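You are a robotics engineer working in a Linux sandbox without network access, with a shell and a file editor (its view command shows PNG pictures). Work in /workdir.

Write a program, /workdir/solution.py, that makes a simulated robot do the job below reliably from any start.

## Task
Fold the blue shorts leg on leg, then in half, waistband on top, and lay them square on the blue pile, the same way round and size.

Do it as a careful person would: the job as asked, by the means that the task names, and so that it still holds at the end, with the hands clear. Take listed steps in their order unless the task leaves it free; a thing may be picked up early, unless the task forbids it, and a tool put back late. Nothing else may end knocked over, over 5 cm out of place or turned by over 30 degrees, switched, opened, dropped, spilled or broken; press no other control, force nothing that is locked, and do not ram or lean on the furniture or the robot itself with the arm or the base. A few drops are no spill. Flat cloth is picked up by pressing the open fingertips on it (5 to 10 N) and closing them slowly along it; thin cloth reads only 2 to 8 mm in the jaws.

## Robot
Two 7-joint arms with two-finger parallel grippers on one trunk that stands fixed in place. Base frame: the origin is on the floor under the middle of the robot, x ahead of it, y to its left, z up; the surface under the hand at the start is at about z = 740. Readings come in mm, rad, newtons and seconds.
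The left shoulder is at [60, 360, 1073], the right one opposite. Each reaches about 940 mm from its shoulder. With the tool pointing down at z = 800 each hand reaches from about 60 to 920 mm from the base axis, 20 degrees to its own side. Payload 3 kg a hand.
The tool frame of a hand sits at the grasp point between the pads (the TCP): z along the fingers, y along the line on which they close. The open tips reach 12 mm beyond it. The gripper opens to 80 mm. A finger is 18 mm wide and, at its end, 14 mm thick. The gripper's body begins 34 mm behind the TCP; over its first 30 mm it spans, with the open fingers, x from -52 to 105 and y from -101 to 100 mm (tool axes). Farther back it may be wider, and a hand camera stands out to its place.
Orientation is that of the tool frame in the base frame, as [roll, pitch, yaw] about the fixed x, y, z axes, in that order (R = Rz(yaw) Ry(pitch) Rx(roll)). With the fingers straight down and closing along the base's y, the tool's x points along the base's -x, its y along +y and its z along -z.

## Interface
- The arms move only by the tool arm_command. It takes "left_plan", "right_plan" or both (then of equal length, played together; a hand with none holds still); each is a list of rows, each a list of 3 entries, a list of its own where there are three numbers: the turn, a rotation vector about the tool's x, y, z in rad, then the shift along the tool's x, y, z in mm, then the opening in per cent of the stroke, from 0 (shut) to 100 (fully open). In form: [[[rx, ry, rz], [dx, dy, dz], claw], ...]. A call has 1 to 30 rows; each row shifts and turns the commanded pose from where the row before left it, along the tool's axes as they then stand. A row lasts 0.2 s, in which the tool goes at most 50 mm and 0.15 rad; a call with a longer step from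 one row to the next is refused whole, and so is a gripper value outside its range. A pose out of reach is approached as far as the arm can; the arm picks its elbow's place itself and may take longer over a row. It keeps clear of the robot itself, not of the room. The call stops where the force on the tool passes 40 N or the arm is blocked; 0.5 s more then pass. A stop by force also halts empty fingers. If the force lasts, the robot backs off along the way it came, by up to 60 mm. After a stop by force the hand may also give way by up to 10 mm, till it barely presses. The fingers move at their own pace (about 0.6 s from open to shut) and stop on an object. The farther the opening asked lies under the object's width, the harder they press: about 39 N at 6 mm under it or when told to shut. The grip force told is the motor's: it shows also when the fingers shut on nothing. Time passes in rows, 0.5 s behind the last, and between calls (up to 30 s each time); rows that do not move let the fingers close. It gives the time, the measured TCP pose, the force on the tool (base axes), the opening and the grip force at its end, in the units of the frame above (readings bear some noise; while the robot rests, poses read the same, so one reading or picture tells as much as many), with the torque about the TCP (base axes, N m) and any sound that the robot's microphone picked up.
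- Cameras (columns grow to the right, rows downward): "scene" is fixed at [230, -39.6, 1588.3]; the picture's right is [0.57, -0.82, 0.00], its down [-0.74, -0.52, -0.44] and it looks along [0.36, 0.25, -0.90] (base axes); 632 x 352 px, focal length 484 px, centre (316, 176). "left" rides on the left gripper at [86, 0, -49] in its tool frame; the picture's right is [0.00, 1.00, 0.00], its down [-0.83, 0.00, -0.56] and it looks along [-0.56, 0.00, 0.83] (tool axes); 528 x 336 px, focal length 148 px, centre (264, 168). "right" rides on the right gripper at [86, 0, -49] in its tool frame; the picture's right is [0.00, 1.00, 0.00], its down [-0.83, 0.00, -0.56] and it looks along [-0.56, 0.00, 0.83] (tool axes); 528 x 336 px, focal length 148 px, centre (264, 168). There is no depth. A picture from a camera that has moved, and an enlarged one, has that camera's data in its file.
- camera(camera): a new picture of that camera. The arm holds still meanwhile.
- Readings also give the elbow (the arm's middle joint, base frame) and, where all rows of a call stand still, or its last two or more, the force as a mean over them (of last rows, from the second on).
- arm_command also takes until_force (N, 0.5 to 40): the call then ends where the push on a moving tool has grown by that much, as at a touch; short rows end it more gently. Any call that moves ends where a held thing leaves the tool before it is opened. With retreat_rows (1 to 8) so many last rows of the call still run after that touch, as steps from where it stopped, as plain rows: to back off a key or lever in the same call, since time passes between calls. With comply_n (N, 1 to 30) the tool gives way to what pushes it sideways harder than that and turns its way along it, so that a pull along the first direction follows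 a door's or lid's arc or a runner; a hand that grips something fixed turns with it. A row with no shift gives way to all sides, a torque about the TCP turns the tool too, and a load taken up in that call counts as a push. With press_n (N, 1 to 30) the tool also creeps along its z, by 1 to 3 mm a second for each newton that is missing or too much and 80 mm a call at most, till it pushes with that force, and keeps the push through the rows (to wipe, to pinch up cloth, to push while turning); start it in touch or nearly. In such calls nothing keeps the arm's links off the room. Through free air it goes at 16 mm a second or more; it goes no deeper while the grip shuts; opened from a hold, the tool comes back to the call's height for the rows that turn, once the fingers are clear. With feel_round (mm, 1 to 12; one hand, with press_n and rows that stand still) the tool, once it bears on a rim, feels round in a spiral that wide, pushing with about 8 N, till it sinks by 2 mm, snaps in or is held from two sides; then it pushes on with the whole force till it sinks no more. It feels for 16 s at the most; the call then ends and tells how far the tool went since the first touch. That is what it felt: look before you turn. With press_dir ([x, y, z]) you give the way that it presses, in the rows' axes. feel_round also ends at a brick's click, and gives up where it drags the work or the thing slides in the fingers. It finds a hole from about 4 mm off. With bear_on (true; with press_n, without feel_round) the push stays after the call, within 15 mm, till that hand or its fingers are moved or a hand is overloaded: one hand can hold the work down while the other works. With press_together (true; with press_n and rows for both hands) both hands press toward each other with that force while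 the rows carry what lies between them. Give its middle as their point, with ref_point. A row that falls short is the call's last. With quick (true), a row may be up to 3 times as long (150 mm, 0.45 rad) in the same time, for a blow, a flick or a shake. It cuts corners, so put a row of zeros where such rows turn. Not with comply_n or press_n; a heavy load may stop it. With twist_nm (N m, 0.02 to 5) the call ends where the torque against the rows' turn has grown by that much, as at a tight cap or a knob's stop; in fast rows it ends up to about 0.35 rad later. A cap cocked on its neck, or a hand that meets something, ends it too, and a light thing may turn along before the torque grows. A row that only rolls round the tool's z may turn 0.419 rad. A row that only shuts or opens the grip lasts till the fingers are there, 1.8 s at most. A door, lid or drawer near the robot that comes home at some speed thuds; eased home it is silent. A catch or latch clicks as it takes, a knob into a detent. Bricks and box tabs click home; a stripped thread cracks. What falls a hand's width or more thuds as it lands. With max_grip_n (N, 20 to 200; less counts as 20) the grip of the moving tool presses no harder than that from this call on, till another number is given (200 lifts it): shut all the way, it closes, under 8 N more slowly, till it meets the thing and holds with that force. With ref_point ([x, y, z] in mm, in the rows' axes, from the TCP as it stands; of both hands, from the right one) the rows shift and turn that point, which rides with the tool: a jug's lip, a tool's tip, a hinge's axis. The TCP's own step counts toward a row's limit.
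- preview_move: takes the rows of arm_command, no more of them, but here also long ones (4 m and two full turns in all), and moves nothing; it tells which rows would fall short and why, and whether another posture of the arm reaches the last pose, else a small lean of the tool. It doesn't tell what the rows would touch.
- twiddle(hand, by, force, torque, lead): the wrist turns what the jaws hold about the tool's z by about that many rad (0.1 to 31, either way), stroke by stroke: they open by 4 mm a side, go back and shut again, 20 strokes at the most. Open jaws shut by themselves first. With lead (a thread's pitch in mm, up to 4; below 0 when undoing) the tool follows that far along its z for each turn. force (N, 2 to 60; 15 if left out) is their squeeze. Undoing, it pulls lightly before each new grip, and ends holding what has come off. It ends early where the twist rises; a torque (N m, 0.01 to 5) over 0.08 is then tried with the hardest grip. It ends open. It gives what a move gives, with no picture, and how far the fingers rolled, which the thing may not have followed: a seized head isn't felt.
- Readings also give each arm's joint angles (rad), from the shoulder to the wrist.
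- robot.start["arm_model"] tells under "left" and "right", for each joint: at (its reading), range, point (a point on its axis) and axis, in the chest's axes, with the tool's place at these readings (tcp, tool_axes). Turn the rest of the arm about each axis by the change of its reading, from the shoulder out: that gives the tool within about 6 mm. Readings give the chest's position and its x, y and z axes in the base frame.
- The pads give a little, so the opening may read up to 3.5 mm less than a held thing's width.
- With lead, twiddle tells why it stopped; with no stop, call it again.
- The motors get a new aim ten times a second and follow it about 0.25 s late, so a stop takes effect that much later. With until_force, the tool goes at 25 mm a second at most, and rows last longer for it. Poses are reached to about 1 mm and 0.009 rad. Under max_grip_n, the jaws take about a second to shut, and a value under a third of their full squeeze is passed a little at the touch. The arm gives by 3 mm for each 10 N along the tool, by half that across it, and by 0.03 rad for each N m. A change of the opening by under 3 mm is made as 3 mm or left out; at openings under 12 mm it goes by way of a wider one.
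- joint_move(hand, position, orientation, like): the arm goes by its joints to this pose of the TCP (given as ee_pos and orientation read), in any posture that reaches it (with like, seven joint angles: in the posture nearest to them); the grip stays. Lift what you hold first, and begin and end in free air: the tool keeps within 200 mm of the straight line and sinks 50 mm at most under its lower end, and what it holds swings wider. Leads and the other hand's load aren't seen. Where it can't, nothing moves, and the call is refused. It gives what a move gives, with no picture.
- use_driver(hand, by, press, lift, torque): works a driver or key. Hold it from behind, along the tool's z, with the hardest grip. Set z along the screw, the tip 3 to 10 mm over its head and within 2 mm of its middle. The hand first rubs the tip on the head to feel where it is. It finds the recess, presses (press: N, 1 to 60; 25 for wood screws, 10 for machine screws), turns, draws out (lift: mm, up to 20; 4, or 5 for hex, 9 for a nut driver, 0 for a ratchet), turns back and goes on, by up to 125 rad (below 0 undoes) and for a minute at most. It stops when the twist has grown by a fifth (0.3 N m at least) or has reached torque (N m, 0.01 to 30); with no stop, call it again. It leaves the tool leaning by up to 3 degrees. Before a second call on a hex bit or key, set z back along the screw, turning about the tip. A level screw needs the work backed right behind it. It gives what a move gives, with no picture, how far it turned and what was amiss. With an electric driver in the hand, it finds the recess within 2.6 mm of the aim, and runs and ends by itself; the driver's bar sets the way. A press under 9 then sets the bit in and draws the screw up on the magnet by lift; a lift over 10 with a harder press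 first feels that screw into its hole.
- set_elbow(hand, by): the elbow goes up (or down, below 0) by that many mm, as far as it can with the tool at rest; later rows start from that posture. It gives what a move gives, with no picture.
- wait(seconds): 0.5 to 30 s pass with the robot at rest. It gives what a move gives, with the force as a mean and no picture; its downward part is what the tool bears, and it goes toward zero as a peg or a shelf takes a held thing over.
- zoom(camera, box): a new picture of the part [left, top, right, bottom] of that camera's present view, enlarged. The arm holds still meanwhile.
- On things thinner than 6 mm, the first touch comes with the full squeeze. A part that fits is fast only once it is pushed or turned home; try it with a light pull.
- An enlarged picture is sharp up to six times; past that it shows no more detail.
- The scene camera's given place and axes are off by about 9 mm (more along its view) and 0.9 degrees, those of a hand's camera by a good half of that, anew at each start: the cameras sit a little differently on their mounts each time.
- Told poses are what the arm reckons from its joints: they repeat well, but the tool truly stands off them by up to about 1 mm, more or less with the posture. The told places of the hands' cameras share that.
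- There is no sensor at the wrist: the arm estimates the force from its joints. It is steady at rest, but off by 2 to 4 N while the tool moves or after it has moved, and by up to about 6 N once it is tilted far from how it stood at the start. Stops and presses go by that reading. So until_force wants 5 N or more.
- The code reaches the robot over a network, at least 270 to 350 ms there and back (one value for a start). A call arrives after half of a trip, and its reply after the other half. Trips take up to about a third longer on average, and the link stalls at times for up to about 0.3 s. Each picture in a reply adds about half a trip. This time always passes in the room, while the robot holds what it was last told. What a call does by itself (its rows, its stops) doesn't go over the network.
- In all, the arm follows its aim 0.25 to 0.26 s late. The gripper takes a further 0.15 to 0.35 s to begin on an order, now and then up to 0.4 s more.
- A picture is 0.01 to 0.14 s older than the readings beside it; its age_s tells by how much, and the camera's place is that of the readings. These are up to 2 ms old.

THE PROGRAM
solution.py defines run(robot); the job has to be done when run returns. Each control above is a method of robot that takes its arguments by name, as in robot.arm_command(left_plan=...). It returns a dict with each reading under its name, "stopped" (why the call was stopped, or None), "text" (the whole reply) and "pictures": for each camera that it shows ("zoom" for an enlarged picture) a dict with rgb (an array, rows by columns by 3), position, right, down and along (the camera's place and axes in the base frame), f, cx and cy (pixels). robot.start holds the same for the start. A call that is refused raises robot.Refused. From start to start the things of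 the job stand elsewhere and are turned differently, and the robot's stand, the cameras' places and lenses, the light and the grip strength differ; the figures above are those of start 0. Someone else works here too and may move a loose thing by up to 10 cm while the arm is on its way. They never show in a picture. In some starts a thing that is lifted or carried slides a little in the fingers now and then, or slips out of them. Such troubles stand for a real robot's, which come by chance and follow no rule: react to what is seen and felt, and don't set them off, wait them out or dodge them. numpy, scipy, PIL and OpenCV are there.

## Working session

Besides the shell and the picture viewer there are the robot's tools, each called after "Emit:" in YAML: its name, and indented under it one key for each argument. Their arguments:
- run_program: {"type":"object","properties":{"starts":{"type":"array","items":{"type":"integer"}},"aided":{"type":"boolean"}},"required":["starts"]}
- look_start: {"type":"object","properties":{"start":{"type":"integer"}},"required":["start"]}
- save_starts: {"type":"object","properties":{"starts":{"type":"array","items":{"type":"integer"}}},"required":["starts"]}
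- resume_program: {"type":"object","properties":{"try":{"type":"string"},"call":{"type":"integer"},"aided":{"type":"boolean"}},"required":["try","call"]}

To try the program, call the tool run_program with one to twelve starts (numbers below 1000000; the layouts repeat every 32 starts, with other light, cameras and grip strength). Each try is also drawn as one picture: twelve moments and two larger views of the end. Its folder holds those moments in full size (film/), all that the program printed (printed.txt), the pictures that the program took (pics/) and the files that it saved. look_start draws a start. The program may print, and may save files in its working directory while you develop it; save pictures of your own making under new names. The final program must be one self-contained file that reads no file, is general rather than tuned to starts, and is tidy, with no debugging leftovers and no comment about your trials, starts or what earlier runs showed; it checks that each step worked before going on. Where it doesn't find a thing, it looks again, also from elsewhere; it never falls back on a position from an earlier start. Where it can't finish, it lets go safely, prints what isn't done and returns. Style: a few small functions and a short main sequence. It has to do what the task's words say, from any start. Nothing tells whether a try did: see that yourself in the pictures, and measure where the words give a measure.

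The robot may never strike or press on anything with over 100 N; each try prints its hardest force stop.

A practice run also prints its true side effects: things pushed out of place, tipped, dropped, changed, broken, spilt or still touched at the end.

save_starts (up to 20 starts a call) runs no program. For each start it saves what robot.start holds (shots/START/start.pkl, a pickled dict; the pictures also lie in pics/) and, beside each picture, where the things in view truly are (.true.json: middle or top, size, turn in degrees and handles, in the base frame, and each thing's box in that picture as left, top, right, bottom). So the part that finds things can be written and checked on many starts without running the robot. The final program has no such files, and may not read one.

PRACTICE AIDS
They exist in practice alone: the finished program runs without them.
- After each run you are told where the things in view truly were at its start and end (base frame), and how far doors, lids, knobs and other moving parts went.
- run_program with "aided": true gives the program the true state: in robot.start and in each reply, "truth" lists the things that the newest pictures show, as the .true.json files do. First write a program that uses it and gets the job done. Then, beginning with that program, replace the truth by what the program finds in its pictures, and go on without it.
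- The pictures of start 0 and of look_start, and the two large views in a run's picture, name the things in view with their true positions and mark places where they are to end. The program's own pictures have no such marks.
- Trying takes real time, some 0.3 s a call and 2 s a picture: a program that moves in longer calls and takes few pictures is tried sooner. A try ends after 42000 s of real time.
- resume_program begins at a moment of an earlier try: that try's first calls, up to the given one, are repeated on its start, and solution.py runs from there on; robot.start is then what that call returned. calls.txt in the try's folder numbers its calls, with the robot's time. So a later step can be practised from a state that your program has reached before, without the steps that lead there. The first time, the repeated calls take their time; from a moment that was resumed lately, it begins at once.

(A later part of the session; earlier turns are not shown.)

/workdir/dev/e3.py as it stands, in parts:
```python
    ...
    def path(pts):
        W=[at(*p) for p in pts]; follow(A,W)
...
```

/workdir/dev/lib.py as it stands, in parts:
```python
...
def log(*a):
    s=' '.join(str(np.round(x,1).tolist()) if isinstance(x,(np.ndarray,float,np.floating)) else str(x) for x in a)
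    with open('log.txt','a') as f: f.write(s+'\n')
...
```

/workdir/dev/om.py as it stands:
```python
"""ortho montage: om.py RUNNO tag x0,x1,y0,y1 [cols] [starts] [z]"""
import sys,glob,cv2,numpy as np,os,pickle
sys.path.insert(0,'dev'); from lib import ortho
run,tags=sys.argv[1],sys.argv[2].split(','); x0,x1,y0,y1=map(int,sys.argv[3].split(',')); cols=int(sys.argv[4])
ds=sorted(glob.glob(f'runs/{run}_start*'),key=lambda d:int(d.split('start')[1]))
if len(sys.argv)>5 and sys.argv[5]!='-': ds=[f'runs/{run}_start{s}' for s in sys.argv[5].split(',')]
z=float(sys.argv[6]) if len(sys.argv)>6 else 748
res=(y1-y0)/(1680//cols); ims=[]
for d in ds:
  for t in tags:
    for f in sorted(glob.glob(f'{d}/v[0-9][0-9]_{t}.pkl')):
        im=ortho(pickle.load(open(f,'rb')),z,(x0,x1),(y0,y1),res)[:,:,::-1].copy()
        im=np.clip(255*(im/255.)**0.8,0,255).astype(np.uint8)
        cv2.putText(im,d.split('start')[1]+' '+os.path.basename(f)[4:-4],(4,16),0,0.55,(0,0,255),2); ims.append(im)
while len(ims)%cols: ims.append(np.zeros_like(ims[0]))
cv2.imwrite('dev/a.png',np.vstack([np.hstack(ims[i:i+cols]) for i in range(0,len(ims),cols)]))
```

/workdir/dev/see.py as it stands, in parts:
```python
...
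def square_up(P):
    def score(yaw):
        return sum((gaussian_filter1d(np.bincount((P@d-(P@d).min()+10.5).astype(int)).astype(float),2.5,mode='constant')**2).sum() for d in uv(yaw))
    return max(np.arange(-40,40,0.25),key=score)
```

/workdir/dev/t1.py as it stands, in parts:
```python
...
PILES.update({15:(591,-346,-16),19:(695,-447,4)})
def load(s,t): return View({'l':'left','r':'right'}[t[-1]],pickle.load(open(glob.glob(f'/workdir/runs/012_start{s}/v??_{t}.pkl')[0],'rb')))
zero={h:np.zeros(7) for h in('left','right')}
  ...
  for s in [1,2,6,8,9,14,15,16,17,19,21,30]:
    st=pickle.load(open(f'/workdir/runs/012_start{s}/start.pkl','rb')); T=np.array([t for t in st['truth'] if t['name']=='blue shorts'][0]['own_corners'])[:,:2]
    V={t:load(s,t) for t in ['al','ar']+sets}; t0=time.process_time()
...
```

View /workdir/dev/b.png

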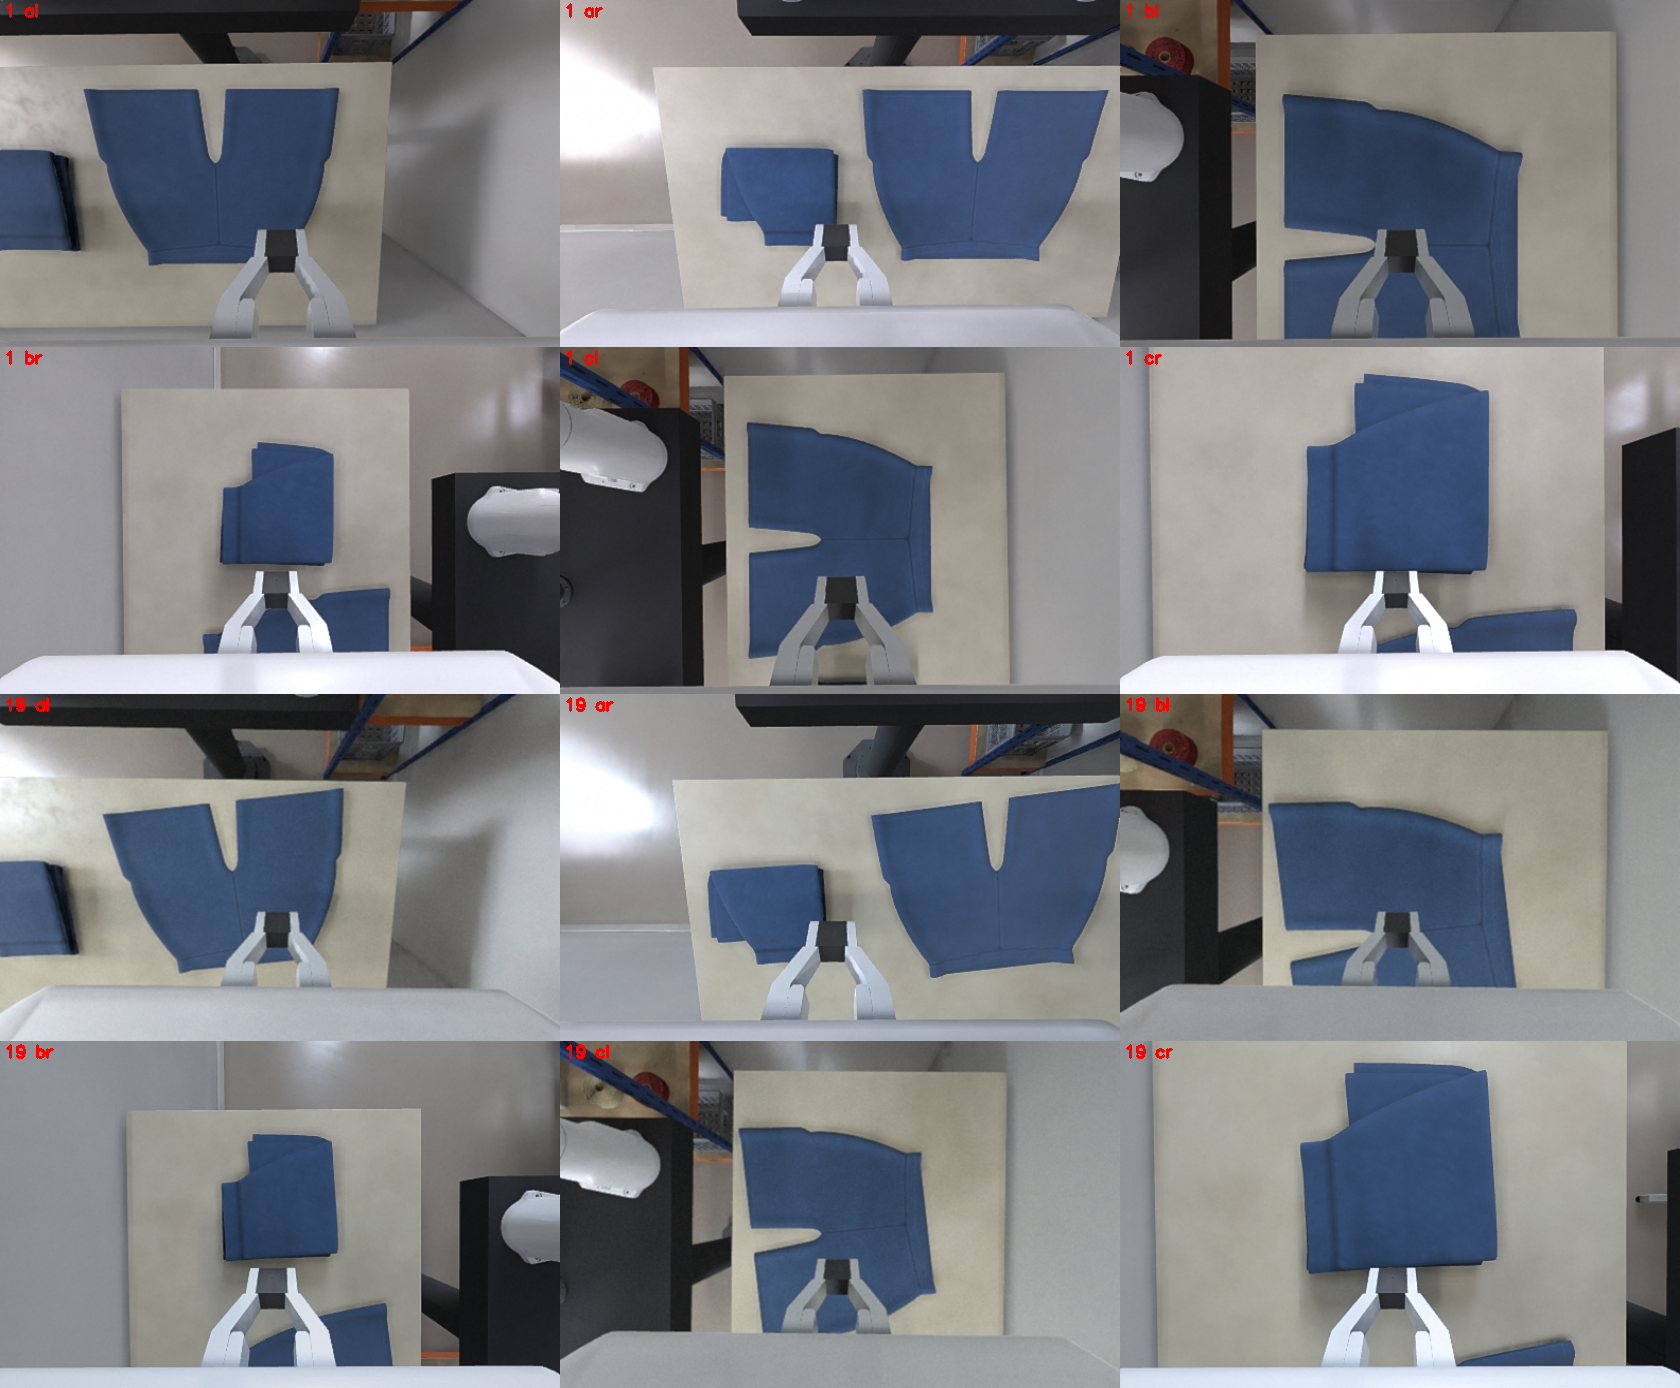

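View /workdir/dev/a.png

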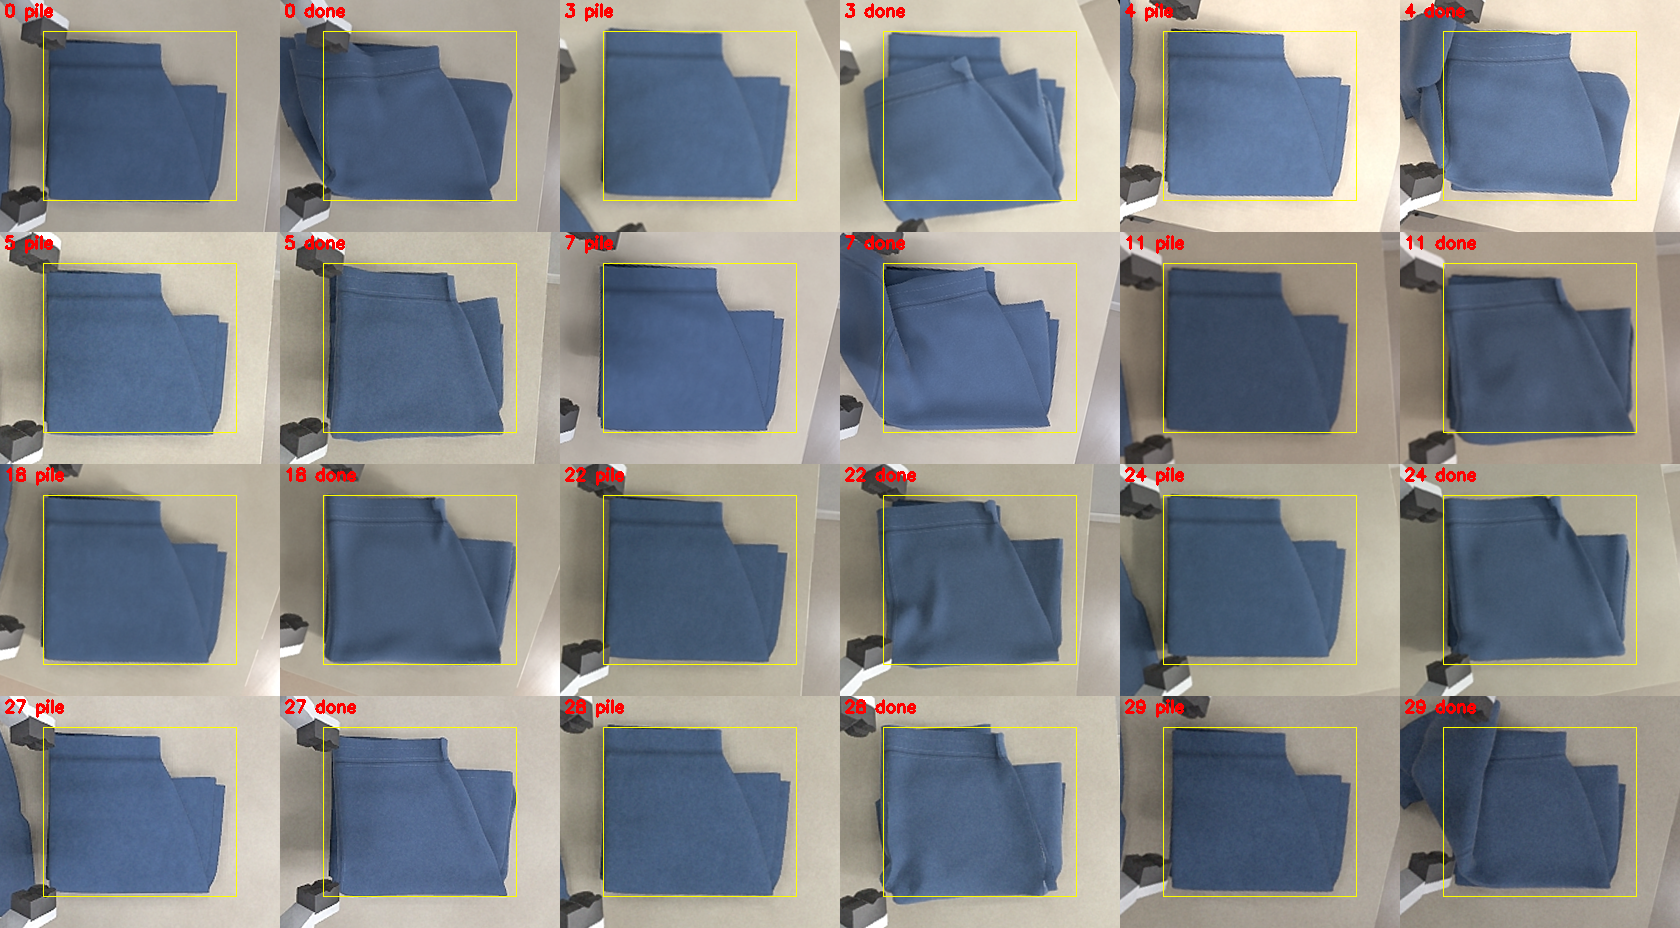

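```bash
cd /workdir; python3 dev/om.py 011 c_done 240,820,-300,180 6; grep -h -A3 "^C " runs/011_start{0,3,4,5,7,11,18,22,24,27,28,29}/log.txt | grep -E "^C|pinched|end" | cut -c1-110 | paste - - - | cut -c1-200
python3 - <<'E'
import pickle,numpy as np
from scipy.spatial.transform import Rotation as Rot
for h in('left','right'):
    R=[]
    for s in range(32):
        st=pickle.load(open(f'shots/{s}/start.pkl','rb')); p=st['pictures'][h]; Q=Rot.from_euler('xyz',st[h+'_orientation'])
        R.append([*Q.inv().apply(np.array(p['position'])-st[h+'_ee_pos']),*Q.inv().apply(p['along']),p['f'],p['cx'],p['cy'],*p['rgb'].shape[:2]])
    R=np.array(R); print(h,R.min(0).round(2),R.max(0).round(2))
E
```

```text
C 12 12 0 spare 59.8	pinched | [751, 242, 758] Fz7.6 w3.2 | [317, 354, 757] Fz9.3 w5.8 	end | [752, 182, 880] Fz2.3 w3.2 | [318, 272, 943] Fz0.3 w5.4 
C 30 12 0 spare 81.4	pinched | [750, 242, 757] Fz10.4 w7.0 | [319, 358, 757] Fz9.0 w3.4 	end | [747, -90, 763] Fz3.3 w6.6 | [322, -198, 765] Fz1.5 w3.4 
C 12 26 0 spare 61.5	pinched | [750, 244, 758] Fz8.2 w6.7 | [316, 353, 757] Fz11.2 w6.4 	end | [749, 185, 877] Fz0.2 w6.1 | [316, 271, 943] Fz-0.1 w4.2 
C 30 26 0 spare 81.3	pinched | [750, 243, 758] Fz10.0 w8.8 | [320, 359, 757] Fz10.3 w3.8 	end | [750, -91, 764] Fz2.2 w8.6 | [322, -186, 765] Fz1.0 w3.6 
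C 12 12 1 spare 62.0	pinched | [750, 243, 758] Fz9.9 w7.3 | [314, 353, 757] Fz12.9 w4.3 	end | [747, 183, 878] Fz0.7 w6.8 | [316, 268, 946] Fz-0.8 w4.3 
C 30 12 1 spare 81.3	pinched | [750, 244, 757] Fz10.1 w4.7 | [321, 358, 757] Fz10.2 w3.4 	end | [750, -90, 764] Fz6.4 w4.4 | [326, -198, 765] Fz5.7 w3.5 
C 12 26 1 spare 69.4	pinched | [755, 251, 758] Fz9.4 w4.6 | [317, 345, 757] Fz11.4 w4.6 	end | [767, -82, 764] Fz5.6 w4.6 | [340, -185, 770] Fz4.3 w4.6 
C 30 26 1 spare 81.1	pinched | [751, 242, 758] Fz10.1 w4.5 | [320, 358, 757] Fz9.3 w3.1 	end | [750, -90, 765] Fz3.4 w4.5 | [324, -186, 767] Fz0.3 w2.8 
C 12 12 2 spare 61.9	pinched | [750, 242, 758] Fz9.4 w4.6 | [316, 353, 757] Fz10.8 w3.5 	end | [752, -90, 763] Fz5.1 w4.6 | [322, -194, 766] Fz4.8 w3.5 
C 30 12 2 spare 80.4	pinched | [752, 242, 757] Fz9.8 w4.1 | [321, 359, 757] Fz10.9 w3.6 	end | [749, -92, 765] Fz2.5 w4.1 | [322, -199, 767] Fz1.3 w3.6 
C 12 26 2 spare 61.1	pinched | [749, 243, 758] Fz9.5 w4.3 | [315, 354, 757] Fz9.9 w2.2 	end | [749, -90, 765] Fz5.0 w4.3 | [317, -181, 766] Fz3.1 w2.2 
C 30 26 2 spare 81.8	pinched | [750, 243, 757] Fz9.5 w5.6 | [321, 358, 757] Fz10.5 w3.6 	end | [748, 154, 896] Fz-2.0 w5.6 | [322, 222, 988] Fz-0.1 w3.6 
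left [ 82.4   -0.69 -50.2   -0.56  -0.     0.83 148.   264.   168.   336.
 528.  ] [ 88.55   0.71 -43.7   -0.56   0.     0.83 148.   264.   168.   336.
 528.  ]
right [ 84.9   -1.15 -50.9   -0.56  -0.     0.83 148.   264.   168.   336.
 528.  ] [ 87.7    0.87 -49.2   -0.56   0.     0.83 148.   264.   168.   336.
 528.  ]
```

View /workdir/dev/a.png

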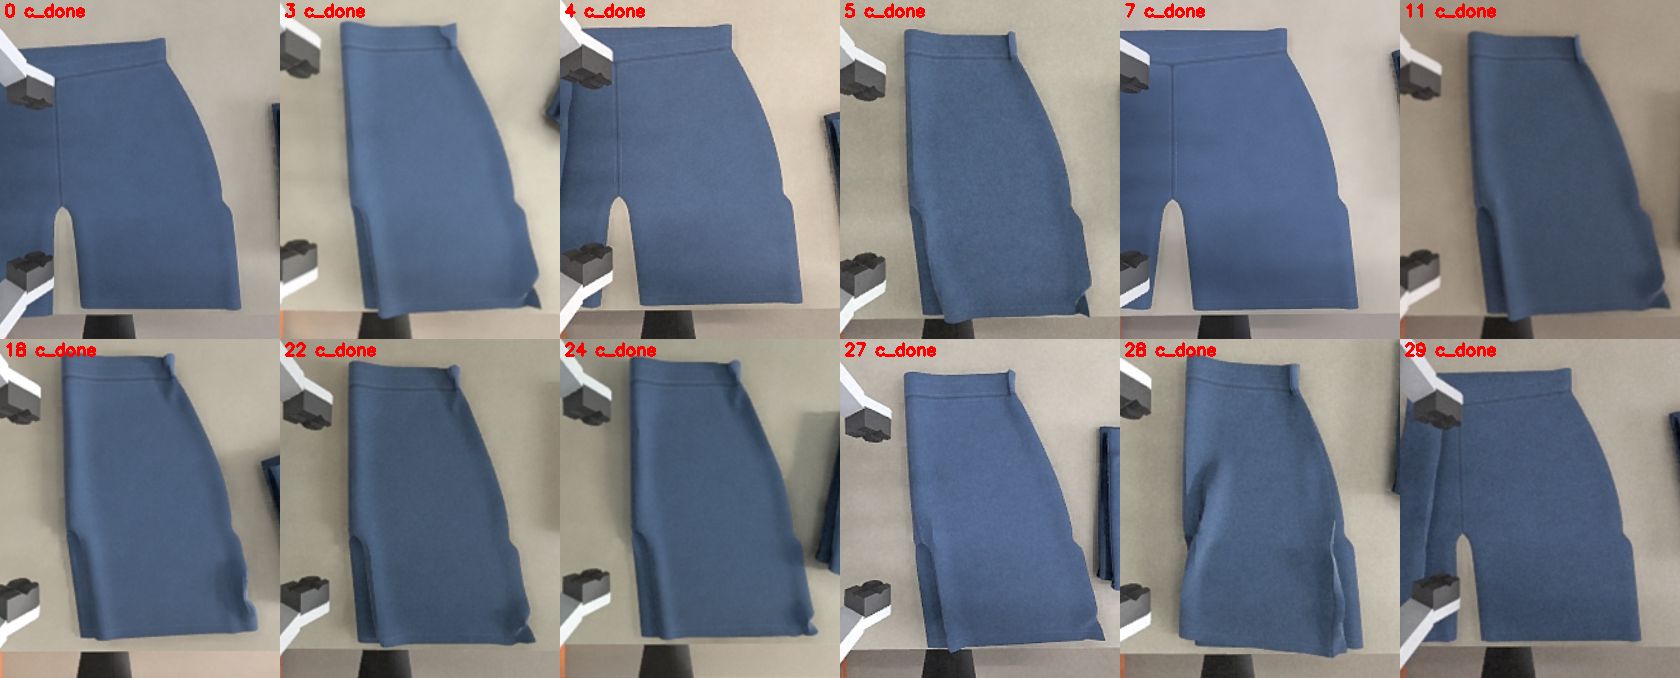

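```bash
cd /workdir; head -c 900 runs/012_start1/log.txt; echo; cat > dev/t2.py <<'E'
import sys,glob,pickle,time,re,ast; sys.path.insert(0,'/workdir/dev')
from t1 import *
for s in [1,2,6,8,9,14,15,16,17,19,21,30]:
    out=[]
    for t in ['al','bl','cl','dl','el','ar','br','cr','dr','er']:
        v=load(s,t); rgb=v.rgb; hue=(rgb[...,2]+8)/(rgb[...,0]+8); lit=(v.free>0)&(rgb.max(2)>40)
        b=(v.blue>0.7)&lit; rim=lit&(v.blue<0.2)&(cv2.dilate(b.astype(np.uint8),np.ones((15,15)))>0)
        out.append(f'{np.median(hue[rim]):.2f}/{np.median(hue[b]):.2f}/{int(np.median(rgb[...,2][b]))}')
    print(s,*out)
E
python3 dev/t2.py
```

```text
pile [{'name': 'folded blue shorts', 'centre': [628.0, -415.0, 764.0], 'size': [317.0, 278.0, 16.0], 'yaw': -90.0, 'tilt': 0, 'foot_top_z': [756.0, 772.0]}, {'name': 'folded blue shorts', 'centre': [619.0, -416.0, 748.0], 'size': [317.0, 278.0, 16.0], 'yaw': -93.0, 'tilt': 0, 'foot_top_z': [737.0, 758.0]}]
views 55.0 20.7
at | [733, 246, 765] Fz2.0 w0.0 | [301, 354, 765] Fz-1.6 w0.0 
case 275 80 14 78.9 [346.9, 352.9, 1228.9]
PV 0 1 right hand would fall short: row 4, 5, 6, 7, 8, 9 (row 4: the arm would meet the other arm; short by 29.0 mm and 0.0 rad; another posture of the arm reaches the last pose)
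PV 0 0.5 left hand would fall short: row 13 (row 13: the arm would meet the other arm; short by 10.0 mm and 0.0 rad; another posture of the arm reaches the last pose) right hand would fall short: row 7, 8, 9, 10, 11, 12 (row 7: the arm would meet the other arm; short by 14.0 mm and 0.017 ra
1 0.92/1.79/95 0.91/1.80/87 0.91/1.80/93 0.92/1.72/87 0.92/1.77/98 0.95/1.82/119 0.95/2.00/106 0.95/1.98/118 0.95/1.88/105 0.95/1.85/120
2 0.77/1.48/96 0.76/1.49/83 0.76/1.49/80 0.77/1.42/99 0.77/1.47/101 0.83/1.57/105 0.82/1.72/94 0.83/1.70/124 0.83/1.61/108 0.83/1.59/102
6 0.85/1.65/104 0.83/1.64/91 0.83/1.65/93 0.85/1.56/94 0.85/1.62/97 0.87/1.69/101 0.85/1.80/109 0.86/1.78/106 0.87/1.72/101 0.87/1.71/96
8 0.87/1.70/92 0.86/1.71/81 0.86/1.72/74 0.86/1.64/79 0.87/1.68/94 0.81/1.54/88 0.81/1.70/84 0.81/1.67/99 0.80/1.58/81 0.81/1.56/83
9 0.84/1.63/102 0.83/1.62/80 0.83/1.63/89 0.84/1.53/102 0.84/1.61/93 0.80/1.52/97 0.77/1.62/112 0.77/1.61/106 0.80/1.57/99 0.80/1.56/88
14 0.85/1.65/118 0.84/1.67/94 0.84/1.66/106 0.85/1.59/104 0.85/1.64/116 0.80/1.51/119 0.80/1.68/107 0.80/1.66/115 0.80/1.57/101 0.80/1.55/110
15 0.86/1.67/86 0.85/1.69/88 0.85/1.69/88 0.86/1.61/89 0.86/1.66/93 0.88/1.68/107 0.88/1.86/92 0.88/1.84/90 0.88/1.74/98 0.88/1.73/105
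16 0.84/1.63/104 0.82/1.62/94 0.82/1.63/88 0.84/1.54/110 0.84/1.54/102 0.84/1.56/112 0.84/1.75/100 0.84/1.74/101 0.84/1.64/100 0.84/1.65/95
17 0.87/1.69/123 0.87/1.69/97 0.87/1.69/107 0.87/1.60/97 0.87/1.67/113 0.95/1.85/105 0.95/2.02/120 0.95/2.00/125 0.95/1.90/124 0.95/1.86/113
19 0.91/1.77/112 0.90/1.81/102 0.90/1.80/102 0.90/1.73/104 0.90/1.73/97 0.94/1.79/113 0.95/2.02/102 0.95/1.99/113 0.94/1.88/104 0.94/1.88/106
21 0.84/1.64/113 0.83/1.66/100 0.83/1.66/104 0.84/1.59/106 0.84/1.63/105 0.87/1.67/125 0.88/1.84/104 0.88/1.82/100 0.87/1.72/98 0.88/1.71/114
30 0.87/1.68/130 0.85/1.70/92 0.86/1.70/103 0.86/1.62/115 0.87/1.67/113 0.88/1.69/135 0.89/1.85/146 0.88/1.84/142 0.88/1.73/127 0.88/1.72/125
```

```bash
cd /workdir; cat > dev/p1_see.py <<'E'
"""Fold the blue shorts leg on leg, then in half, and lay them on the blue pile.

Lengths are in mm and angles in degrees. On a piece of cloth, s runs from its near edge
away from the robot and t from its middle to the left.
"""
import cv2
import numpy as np
from scipy.ndimage import gaussian_filter1d, map_coordinates
from scipy.optimize import least_squares
from scipy.spatial.transform import Rotation as Rot

HANDS = ('left', 'right')
UP = np.array([0.0, 0.0, 1.0])
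TABLE = 740.0
CLOTH = TABLE + 4           # height of the rim of flat cloth
TIP = 12.0                  # the fingertips reach this far beyond the TCP
GRIPPER = np.array([[226, 192], [302, 192], [368, 262], [528, 262],
                    [528, 336], [0, 336], [0, 262], [160, 262]])   # pixels that the shut hand hides


class Failed(Exception):
    """A step did not work."""


def heading(yaw):
    return np.array([np.cos(np.radians(yaw)), np.sin(np.radians(yaw)), 0.0])


# ---------------------------------------------------------------- seeing

def sample(image, pixels):
    return map_coordinates(image, [pixels[..., 1], pixels[..., 0]], order=1, mode='nearest')


class View:
    """A hand camera's picture; blue is 1 on the cloth and 0 off it, free is 1 where the hand hides nothing."""

    def __init__(self, hand, picture):
        self.hand = hand
        self.place = np.array(picture['position'], float)
        self.axes = np.array([picture['right'], picture['down'], picture['along']], float).T
        self.focal, self.centre = picture['f'], np.array([picture['cx'], picture['cy']]) - 0.5
        self.rgb = cv2.GaussianBlur(picture['rgb'].astype(np.float32), (0, 0), 0.7)
        self.free = np.zeros(self.rgb.shape[:2], np.uint8)
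        self.free[3:-3, 3:-3] = 1
        cv2.fillPoly(self.free, [GRIPPER], 0)
        red, blue = self.rgb[..., 0], self.rgb[..., 2]
        hue, lit = (blue + 8) / (red + 8), (self.free > 0) & (self.rgb.max(2) > 40)
        cloth = lit & (hue > 1.22)
        rim = lit & ~cloth & (cv2.dilate(cloth.astype(np.uint8), np.ones((15, 15))) > 0)
        excess = blue - (np.median(hue[rim]) if rim.any() else 1) * red
        self.blue = excess / (np.median(excess[cloth]) if cloth.any() else 255)

    def camera(self, mounts):
        """Place and axes of the camera, corrected by the shift and turn of its mount."""
        mount = mounts[self.hand]
        return self.place + self.axes @ mount[:3], self.axes @ Rot.from_rotvec(mount[3:]).as_matrix()

    def pixels(self, points, mounts):
        place, axes = self.camera(mounts)
        rays = (points - place) @ axes
        return self.focal * rays[..., :2] / np.maximum(rays[..., 2:], 1) + self.centre

    def points(self, pixels, z, mounts):
        place, axes = self.camera(mounts)
        rays = np.c_[(pixels - self.centre) / self.focal, np.ones(len(pixels))] @ axes.T
        return place + rays * (z - place[2]) / rays[:, 2:]

    def edges(self):
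        """Pixels on the cloth's outline, and each pixel's signed distance from that outline."""
        fine = (cv2.resize(self.blue, None, fx=3, fy=3, interpolation=cv2.INTER_CUBIC) > 0.5).astype(np.uint8)
        outside, inside = (cv2.distanceTransform(mask, cv2.DIST_L2, 0) for mask in (1 - fine, fine))
        distance = cv2.resize((outside - inside + fine - 0.5) / 3, None, fx=1 / 3, fy=1 / 3, interpolation=cv2.INTER_AREA)
        pixels = (np.argwhere(inside == 1)[::9, ::-1] + 0.5) / 3 - 0.5
        return pixels[sample(self.free, pixels) > 0], distance


class Patch:
    """The outline of a piece of cloth, in a frame along its straight edges."""

    def __init__(self, outline):
        self.outline = outline
        self.area = cv2.contourArea(outline[:, :2].astype(np.float32))
        self.yaw = max(np.arange(-45, 45, 0.25), key=self.straightness)
        self.u, self.v = heading(self.yaw), heading(self.yaw + 90)
        s, t = outline @ self.u, outline @ self.v
        near, far = np.median(s[s < s.min() + 15]), np.median(s[s > s.max() - 15])
        self.length, self.width = far - near, np.ptp(t)
        self.origin = near * self.u + (t.min() + t.max()) / 2 * self.v
        self.middle = self.origin + self.length / 2 * self.u

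    def straightness(self, yaw):
        offsets = [self.outline @ heading(yaw + turn) for turn in (0, 90)]
        counts = [np.bincount((d - d.min() + 10.5).astype(int)).astype(float) for d in offsets]
        return sum((gaussian_filter1d(c, 2.5, mode='constant') ** 2).sum() for c in counts)

    def at(self, s, t, height=0.0):
        """The TCP's place with the fingertips that high over the table at s, t."""
        return self.origin + s * self.u + t * self.v + (TABLE + TIP + height) * UP

    def local(self, points):
        return (points - self.origin) @ np.c_[self.u, self.v]

    def sides(self, s):
        """t of the right and the left edge at s."""
        along, across = self.local(self.outline).T
        band = across[abs(along - s) < 6]
        return (band.min(), band.max()) if len(band) else (0.0, 0.0)


def patches(views, mounts, z=CLOTH):
    """The pieces of blue cloth that the views show at height z, the largest first."""
    x, y = np.meshgrid(np.arange(150, 1100, 2.0), np.arange(-850, 800, 2.0), indexing='ij')
    grid = np.dstack([x, y, np.full_like(x, z)])
    total, weights = 0.0, 1e-9
    for view in views:
        pixels, place = view.pixels(grid, mounts).astype(np.float32), view.camera(mounts)[0]
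        steepness = (place[2] - z) / np.linalg.norm(grid - place, axis=-1)
        weight = cv2.remap(view.free, pixels, None, cv2.INTER_NEAREST) * steepness ** 6
        total, weights = total + weight * cv2.remap(view.blue, pixels, None, cv2.INTER_LINEAR), weights + weight
    mask = cv2.morphologyEx((total / weights > 0.5).astype(np.uint8), cv2.MORPH_OPEN, np.ones((3, 3)))
    contours = cv2.findContours(mask, cv2.RETR_EXTERNAL, cv2.CHAIN_APPROX_NONE)[0]
    found = [Patch(grid[c[:, 0, 1], c[:, 0, 0]]) for c in contours if cv2.contourArea(c) > 90 ** 2]
    return sorted(found, key=lambda patch: -patch.area)


def fit_mounts(views, flat, mounts):
    """The cameras' mount errors that make all views agree on a flat patch, and what is left over in pixels."""
    polygon, pairs = flat.outline[:, :2].astype(np.float32), []
    edges = [view.edges() for view in views]
    for view, (pixels, _) in zip(views, edges):
        points = view.points(pixels, CLOTH, mounts)
        near = np.array([abs(cv2.pointPolygonTest(polygon, tuple(p[:2]), True)) < 30 for p in points], bool)
        for other, (_, distance) in zip(views, edges):
            clear = sample(cv2.erode(other.free, np.ones((17, 17))), other.pixels(points, mounts)) > 0
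            if other is not view:
                pairs.append((view, pixels[near & clear], other, distance))

    def scaled(x):
        return dict(zip(HANDS, x.reshape(2, 6) * [6, 6, 8, 0.01, 0.01, 0.01]))

    def misfit(x):
        trial = scaled(x)
        return np.concatenate([sample(distance, other.pixels(view.points(pixels, CLOTH, trial), trial))
                               for view, pixels, other, distance in pairs] + [x])

    fit = least_squares(misfit, np.zeros(12), loss='soft_l1', f_scale=0.7, max_nfev=30)
    return scaled(fit.x), np.percentile(abs(fit.fun), 75)


def table_edge(views, mounts, shorts):
    """x of the table's near edge in front of the shorts, or of the hem if no edge shows."""
    xs = shorts.outline[:, 0].min() - 6 - np.arange(150.0)
    x, y = np.meshgrid(xs, shorts.middle[1] + np.arange(-250, 250, 5.0), indexing='ij')
    grid, steps = np.dstack([x, y, np.full_like(x, TABLE)]), []
    for view in views:
        pixels = view.pixels(grid, mounts)
        colour = np.log(np.dstack([sample(view.rgb[..., c], pixels) for c in range(3)]) + 10)
        steps.append(np.linalg.norm(colour[6:] - colour[:-6], axis=-1))
    step = np.median(np.hstack(steps), axis=1)
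    first = np.argmax(step > 0.1)
    return xs[3 + first + np.argmax(step[first:first + 10])] if step.max() > 0.1 else xs[0]
E
cat > dev/t3.py <<'E'
import sys,glob,pickle,time,re,ast; sys.path.insert(0,'/workdir/dev')
from p1_see import *
def load(s,t): return View({'l':'left','r':'right'}[t[-1]],pickle.load(open(glob.glob(f'/workdir/runs/012_start{s}/v??_{t}.pkl')[0],'rb')))
zero={h:np.zeros(6) for h in HANDS}
sets=sys.argv[1].split(',')
r=lambda x:np.round(x).astype(int).tolist()
for s in [1,2,6,8,9,14,15,16,17,19,21,30]:
    st=pickle.load(open(f'/workdir/runs/012_start{s}/start.pkl','rb')); T=np.array([t for t in st['truth'] if t['name']=='blue shorts'][0]['own_corners'],float)
    pl=ast.literal_eval(open(f'/workdir/runs/012_start{s}/log.txt').readline()[5:])[0]
    V={t:load(s,t) for t in ['al','ar','el','er','br']+sets}; t0=time.process_time()
    B=patches([V['al'],V['ar']],zero)
    m,res=fit_mounts([V[t] for t in sets],B[0],zero)
    S=patches([V['el'],V['er']],m)[0]; L=S.local(T)
    P=min(patches([V['br']],m,772),key=lambda p:np.linalg.norm(p.middle[:2]-pl['centre'][:2]))
    print(s,len(B),'res',res.round(2),'size',r([S.length,S.width]),'T',r(L),'sides',r([S.sides(16),S.sides(225),S.sides(S.length-22)]),'edge',r([table_edge([V['el'],V['er']],m,S),S.outline[:,0].min()]),'| pile',r([P.length,P.width]),r(P.local(np.array(pl['centre']))-[P.length/2,0]),P.yaw-pl['yaw']-90,round(time.process_time()-t0,1))
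E
python3 dev/t3.py al,ar,bl,br,dl,dr,el,er
```

```text
1 2 res 0.44 size [475, 632] T [[-1, 318], [-2, -316], [477, -199], [477, 194]] sides [[-314, 316], [-281, 283], [-198, 200]] edge [280, 340] | pile [265, 293] [1, -4] -0.75 3.3
2 2 res 0.42 size [471, 627] T [[0, 318], [-2, -316], [477, -199], [478, 194]] sides [[-313, 314], [-281, 280], [-198, 197]] edge [229, 282] | pile [263, 295] [2, -6] -0.5 3.9
6 2 res 0.44 size [474, 628] T [[-2, 317], [-2, -317], [478, -198], [477, 195]] sides [[-314, 314], [-282, 282], [-198, 200]] edge [229, 288] | pile [262, 291] [2, -3] -0.5 4.3
8 2 res 0.47 size [473, 629] T [[2, 318], [-4, -316], [476, -202], [479, 192]] sides [[-314, 314], [-281, 280], [-197, 197]] edge [229, 266] | pile [261, 286] [2, -3] -1.0 2.9
9 2 res 0.47 size [472, 629] T [[-1, 318], [-2, -317], [477, -199], [477, 193]] sides [[-314, 314], [-282, 281], [-197, 198]] edge [230, 258] | pile [262, 291] [1, -3] -0.75 2.2
14 2 res 0.43 size [474, 631] T [[0, 317], [-3, -317], [477, -200], [479, 192]] sides [[-315, 315], [-283, 280], [-198, 198]] edge [279, 300] | pile [262, 297] [2, -7] -0.75 1.9
15 2 res 0.46 size [474, 630] T [[-2, 320], [-2, -314], [478, -195], [477, 198]] sides [[-315, 315], [-279, 281], [-197, 199]] edge [281, 338] | pile [263, 299] [1, -4] -1.5 2.0
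16 2 res 0.42 size [473, 626] T [[-1, 317], [-1, -316], [478, -197], [478, 195]] sides [[-312, 312], [-282, 280], [-198, 194]] edge [233, 296] | pile [262, 285] [2, -3] -1.0 2.1
17 2 res 0.47 size [475, 630] T [[1, 318], [-1, -316], [478, -199], [479, 194]] sides [[-313, 315], [-281, 281], [-197, 199]] edge [279, 312] | pile [263, 292] [2, -6] -1.25 2.4
19 2 res 0.4 size [474, 630] T [[0, 319], [-1, -314], [479, -197], [479, 196]] sides [[-314, 315], [-281, 281], [-195, 196]] edge [330, 348] | pile [262, 290] [2, -2] -1.5 2.0
21 2 res 0.44 size [472, 629] T [[-1, 317], [-2, -318], [477, -200], [477, 194]] sides [[-314, 313], [-281, 280], [-197, 200]] edge [230, 316] | pile [261, 296] [1, -8] -0.5 2.3
30 2 res 0.43 size [474, 632] T [[-2, 317], [-2, -317], [478, -198], [477, 195]] sides [[-314, 314], [-280, 282], [-196, 198]] edge [231, 290] | pile [263, 298] [2, -6] -0.75 1.7
```

```bash
cd /workdir; cat > dev/t4.py <<'E'
import sys,glob,pickle,time,re,ast; sys.path.insert(0,'/workdir/dev')
from p1_see import *
def load(s,t): return View({'l':'left','r':'right'}[t[-1]],pickle.load(open(glob.glob(f'/workdir/runs/012_start{s}/v??_{t}.pkl')[0],'rb')))
zero={h:np.zeros(6) for h in HANDS}
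r=lambda x:np.round(x).astype(int).tolist()
for s in [1,2,6,8,9,14,15,16,17,19,21,30]:
    pl=ast.literal_eval(open(f'/workdir/runs/012_start{s}/log.txt').readline()[5:])[0]
    V={t:load(s,t) for t in 'al,ar,bl,br,dl,dr,el,er,cr'.split(',')}
    B=patches([V['al'],V['ar']],zero)
    m,res=fit_mounts([V[t] for t in 'al,ar,bl,br,dl,dr,el,er'.split(',')],B[0],zero)
    P=[min(patches([V[t]],m,CLOTH),key=lambda p:np.linalg.norm(p.middle[:2]-pl['centre'][:2])) for t in('br','cr')]
    h=[V[t].camera(m)[0][2]-CLOTH for t in('br','cr')]
    out=[]
    for f in(lambda p:p.length,lambda p:p.area**.5):
        s1,s2=f(P[0]),f(P[1]); out.append(CLOTH+(s1-s2)/(s1/h[0]-s2/h[1]))
    print(s,r(out),r(B[1].middle[:2]-pl['centre'][:2]),r([B[1].length,B[1].width]))
E
python3 dev/t4.py
```

```text
1 [762, 784] [12, -4] [286, 313]
2 [763, 777] [-8, -3] [280, 318]
6 [764, 782] [-5, -3] [288, 321]
8 [767, 785] [-5, -9] [298, 333]
9 [764, 783] [0, -3] [282, 320]
14 [766, 776] [10, -4] [285, 323]
15 [765, 777] [9, 2] [284, 319]
16 [762, 784] [-1, 5] [276, 319]
17 [766, 780] [6, 1] [291, 328]
19 [766, 782] [-1, -8] [260, 318]
21 [764, 775] [6, 8] [290, 313]
30 [764, 773] [4, 0] [278, 315]
```

```bash
cd /workdir; for s in 1 2 6 8 9 14 15 16 17 19 21 30; do grep -E "^case|^PV (30|45) " runs/012_start$s/log.txt | sed -e 's/hand would fall short//g' -e 's/another posture of the arm reaches the last pose//g' -e 's/every row is in reach/OK/' -e 's/the arm would meet the other arm/MEET/g' | cut -c1-75 | tr '\n' '|'; echo; done | cut -c1-420
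```

```text
case 275 80 14 78.9 [346.9, 352.9, 1228.9]|PV 30 1 OK|PV 30 0.5 OK|PV 30 0 OK|PV 45 1 right : row 12 (row 12: joint 7 at its end (1 is at the shoulder); |PV 45 0.5 OK|PV 45 0 OK|
case 275 110 14 50.3 [341.9, 326.8, 1235.0]|PV 30 1 OK|PV 30 0.5 OK|PV 30 0 OK|PV 45 1 right : row 12 (row 12: joint 7 at its end (1 is at the shoulder); |PV 45 0.5 OK|PV 45 0 OK|
case 275 135 14 26.5 [329.1, 314.9, 1252.9]|PV 30 1 OK|PV 30 0.5 OK|PV 30 0 OK|PV 45 1 OK|PV 45 0.5 OK|PV 45 0 OK|
case 275 160 14 2.5 [340.9, 326.1, 1237.1]|PV 30 1 OK|PV 30 0.5 OK|PV 30 0 OK|PV 45 1 OK|PV 45 0.5 OK|PV 45 0 OK|
case 333 125 14 20.8 [360.9, 385.0, 1196.0]|PV 30 1 OK|PV 30 0.5 OK|PV 30 0 OK|PV 45 1 OK|PV 45 0.5 OK|PV 45 0 OK|
case 333 150 14 -2.7 [360.0, 402.1, 1196.1]|PV 30 1 OK|PV 30 0.5 OK|PV 30 0 OK|PV 45 1 right : row 2, 3, 4, 5, 6, 7, 8, 9, 10, 11, 12, 13, 14, 15, 16, 17,|PV 45 0.5 OK|PV 45 0 OK|
case 275 80 30 99.8 [347.0, 351.0, 1229.0]|PV 30 1 OK|PV 30 0.5 OK|PV 30 0 OK|PV 45 1 OK|PV 45 0.5 OK|PV 45 0 OK|
case 275 110 30 71.6 [346.0, 366.2, 1231.1]|PV 30 1 OK|PV 30 0.5 OK|PV 30 0 OK|PV 45 1 right : row 13 (row 13: joint 7 at its end (1 is at the shoulder); |PV 45 0.5 OK|PV 45 0 OK|
case 275 135 30 47.9 [344.8, 375.1, 1233.0]|PV 30 1 OK|PV 30 0.5 OK|PV 30 0 OK|PV 45 1 right : row 13 (row 13: the arm can't take that pose from this post|PV 45 0.5 OK|PV 45 0 OK|
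case 275 160 30 24.2 [343.1, 383.0, 1233.9]|PV 30 1 OK|PV 30 0.5 OK|PV 30 0 OK|PV 45 1 OK|PV 45 0.5 OK|PV 45 0 OK|
case 333 125 30 41.8 [361.0, 392.0, 1195.1]|PV 30 1 OK|PV 30 0.5 OK|PV 30 0 OK|PV 45 1 OK|PV 45 0.5 OK|PV 45 0 OK|
case 333 150 30 18.5 [358.9, 413.9, 1193.0]|PV 30 1 OK|PV 30 0.5 OK|PV 30 0 OK|PV 45 1 OK|PV 45 0.5 OK|PV 45 0 OK|
```

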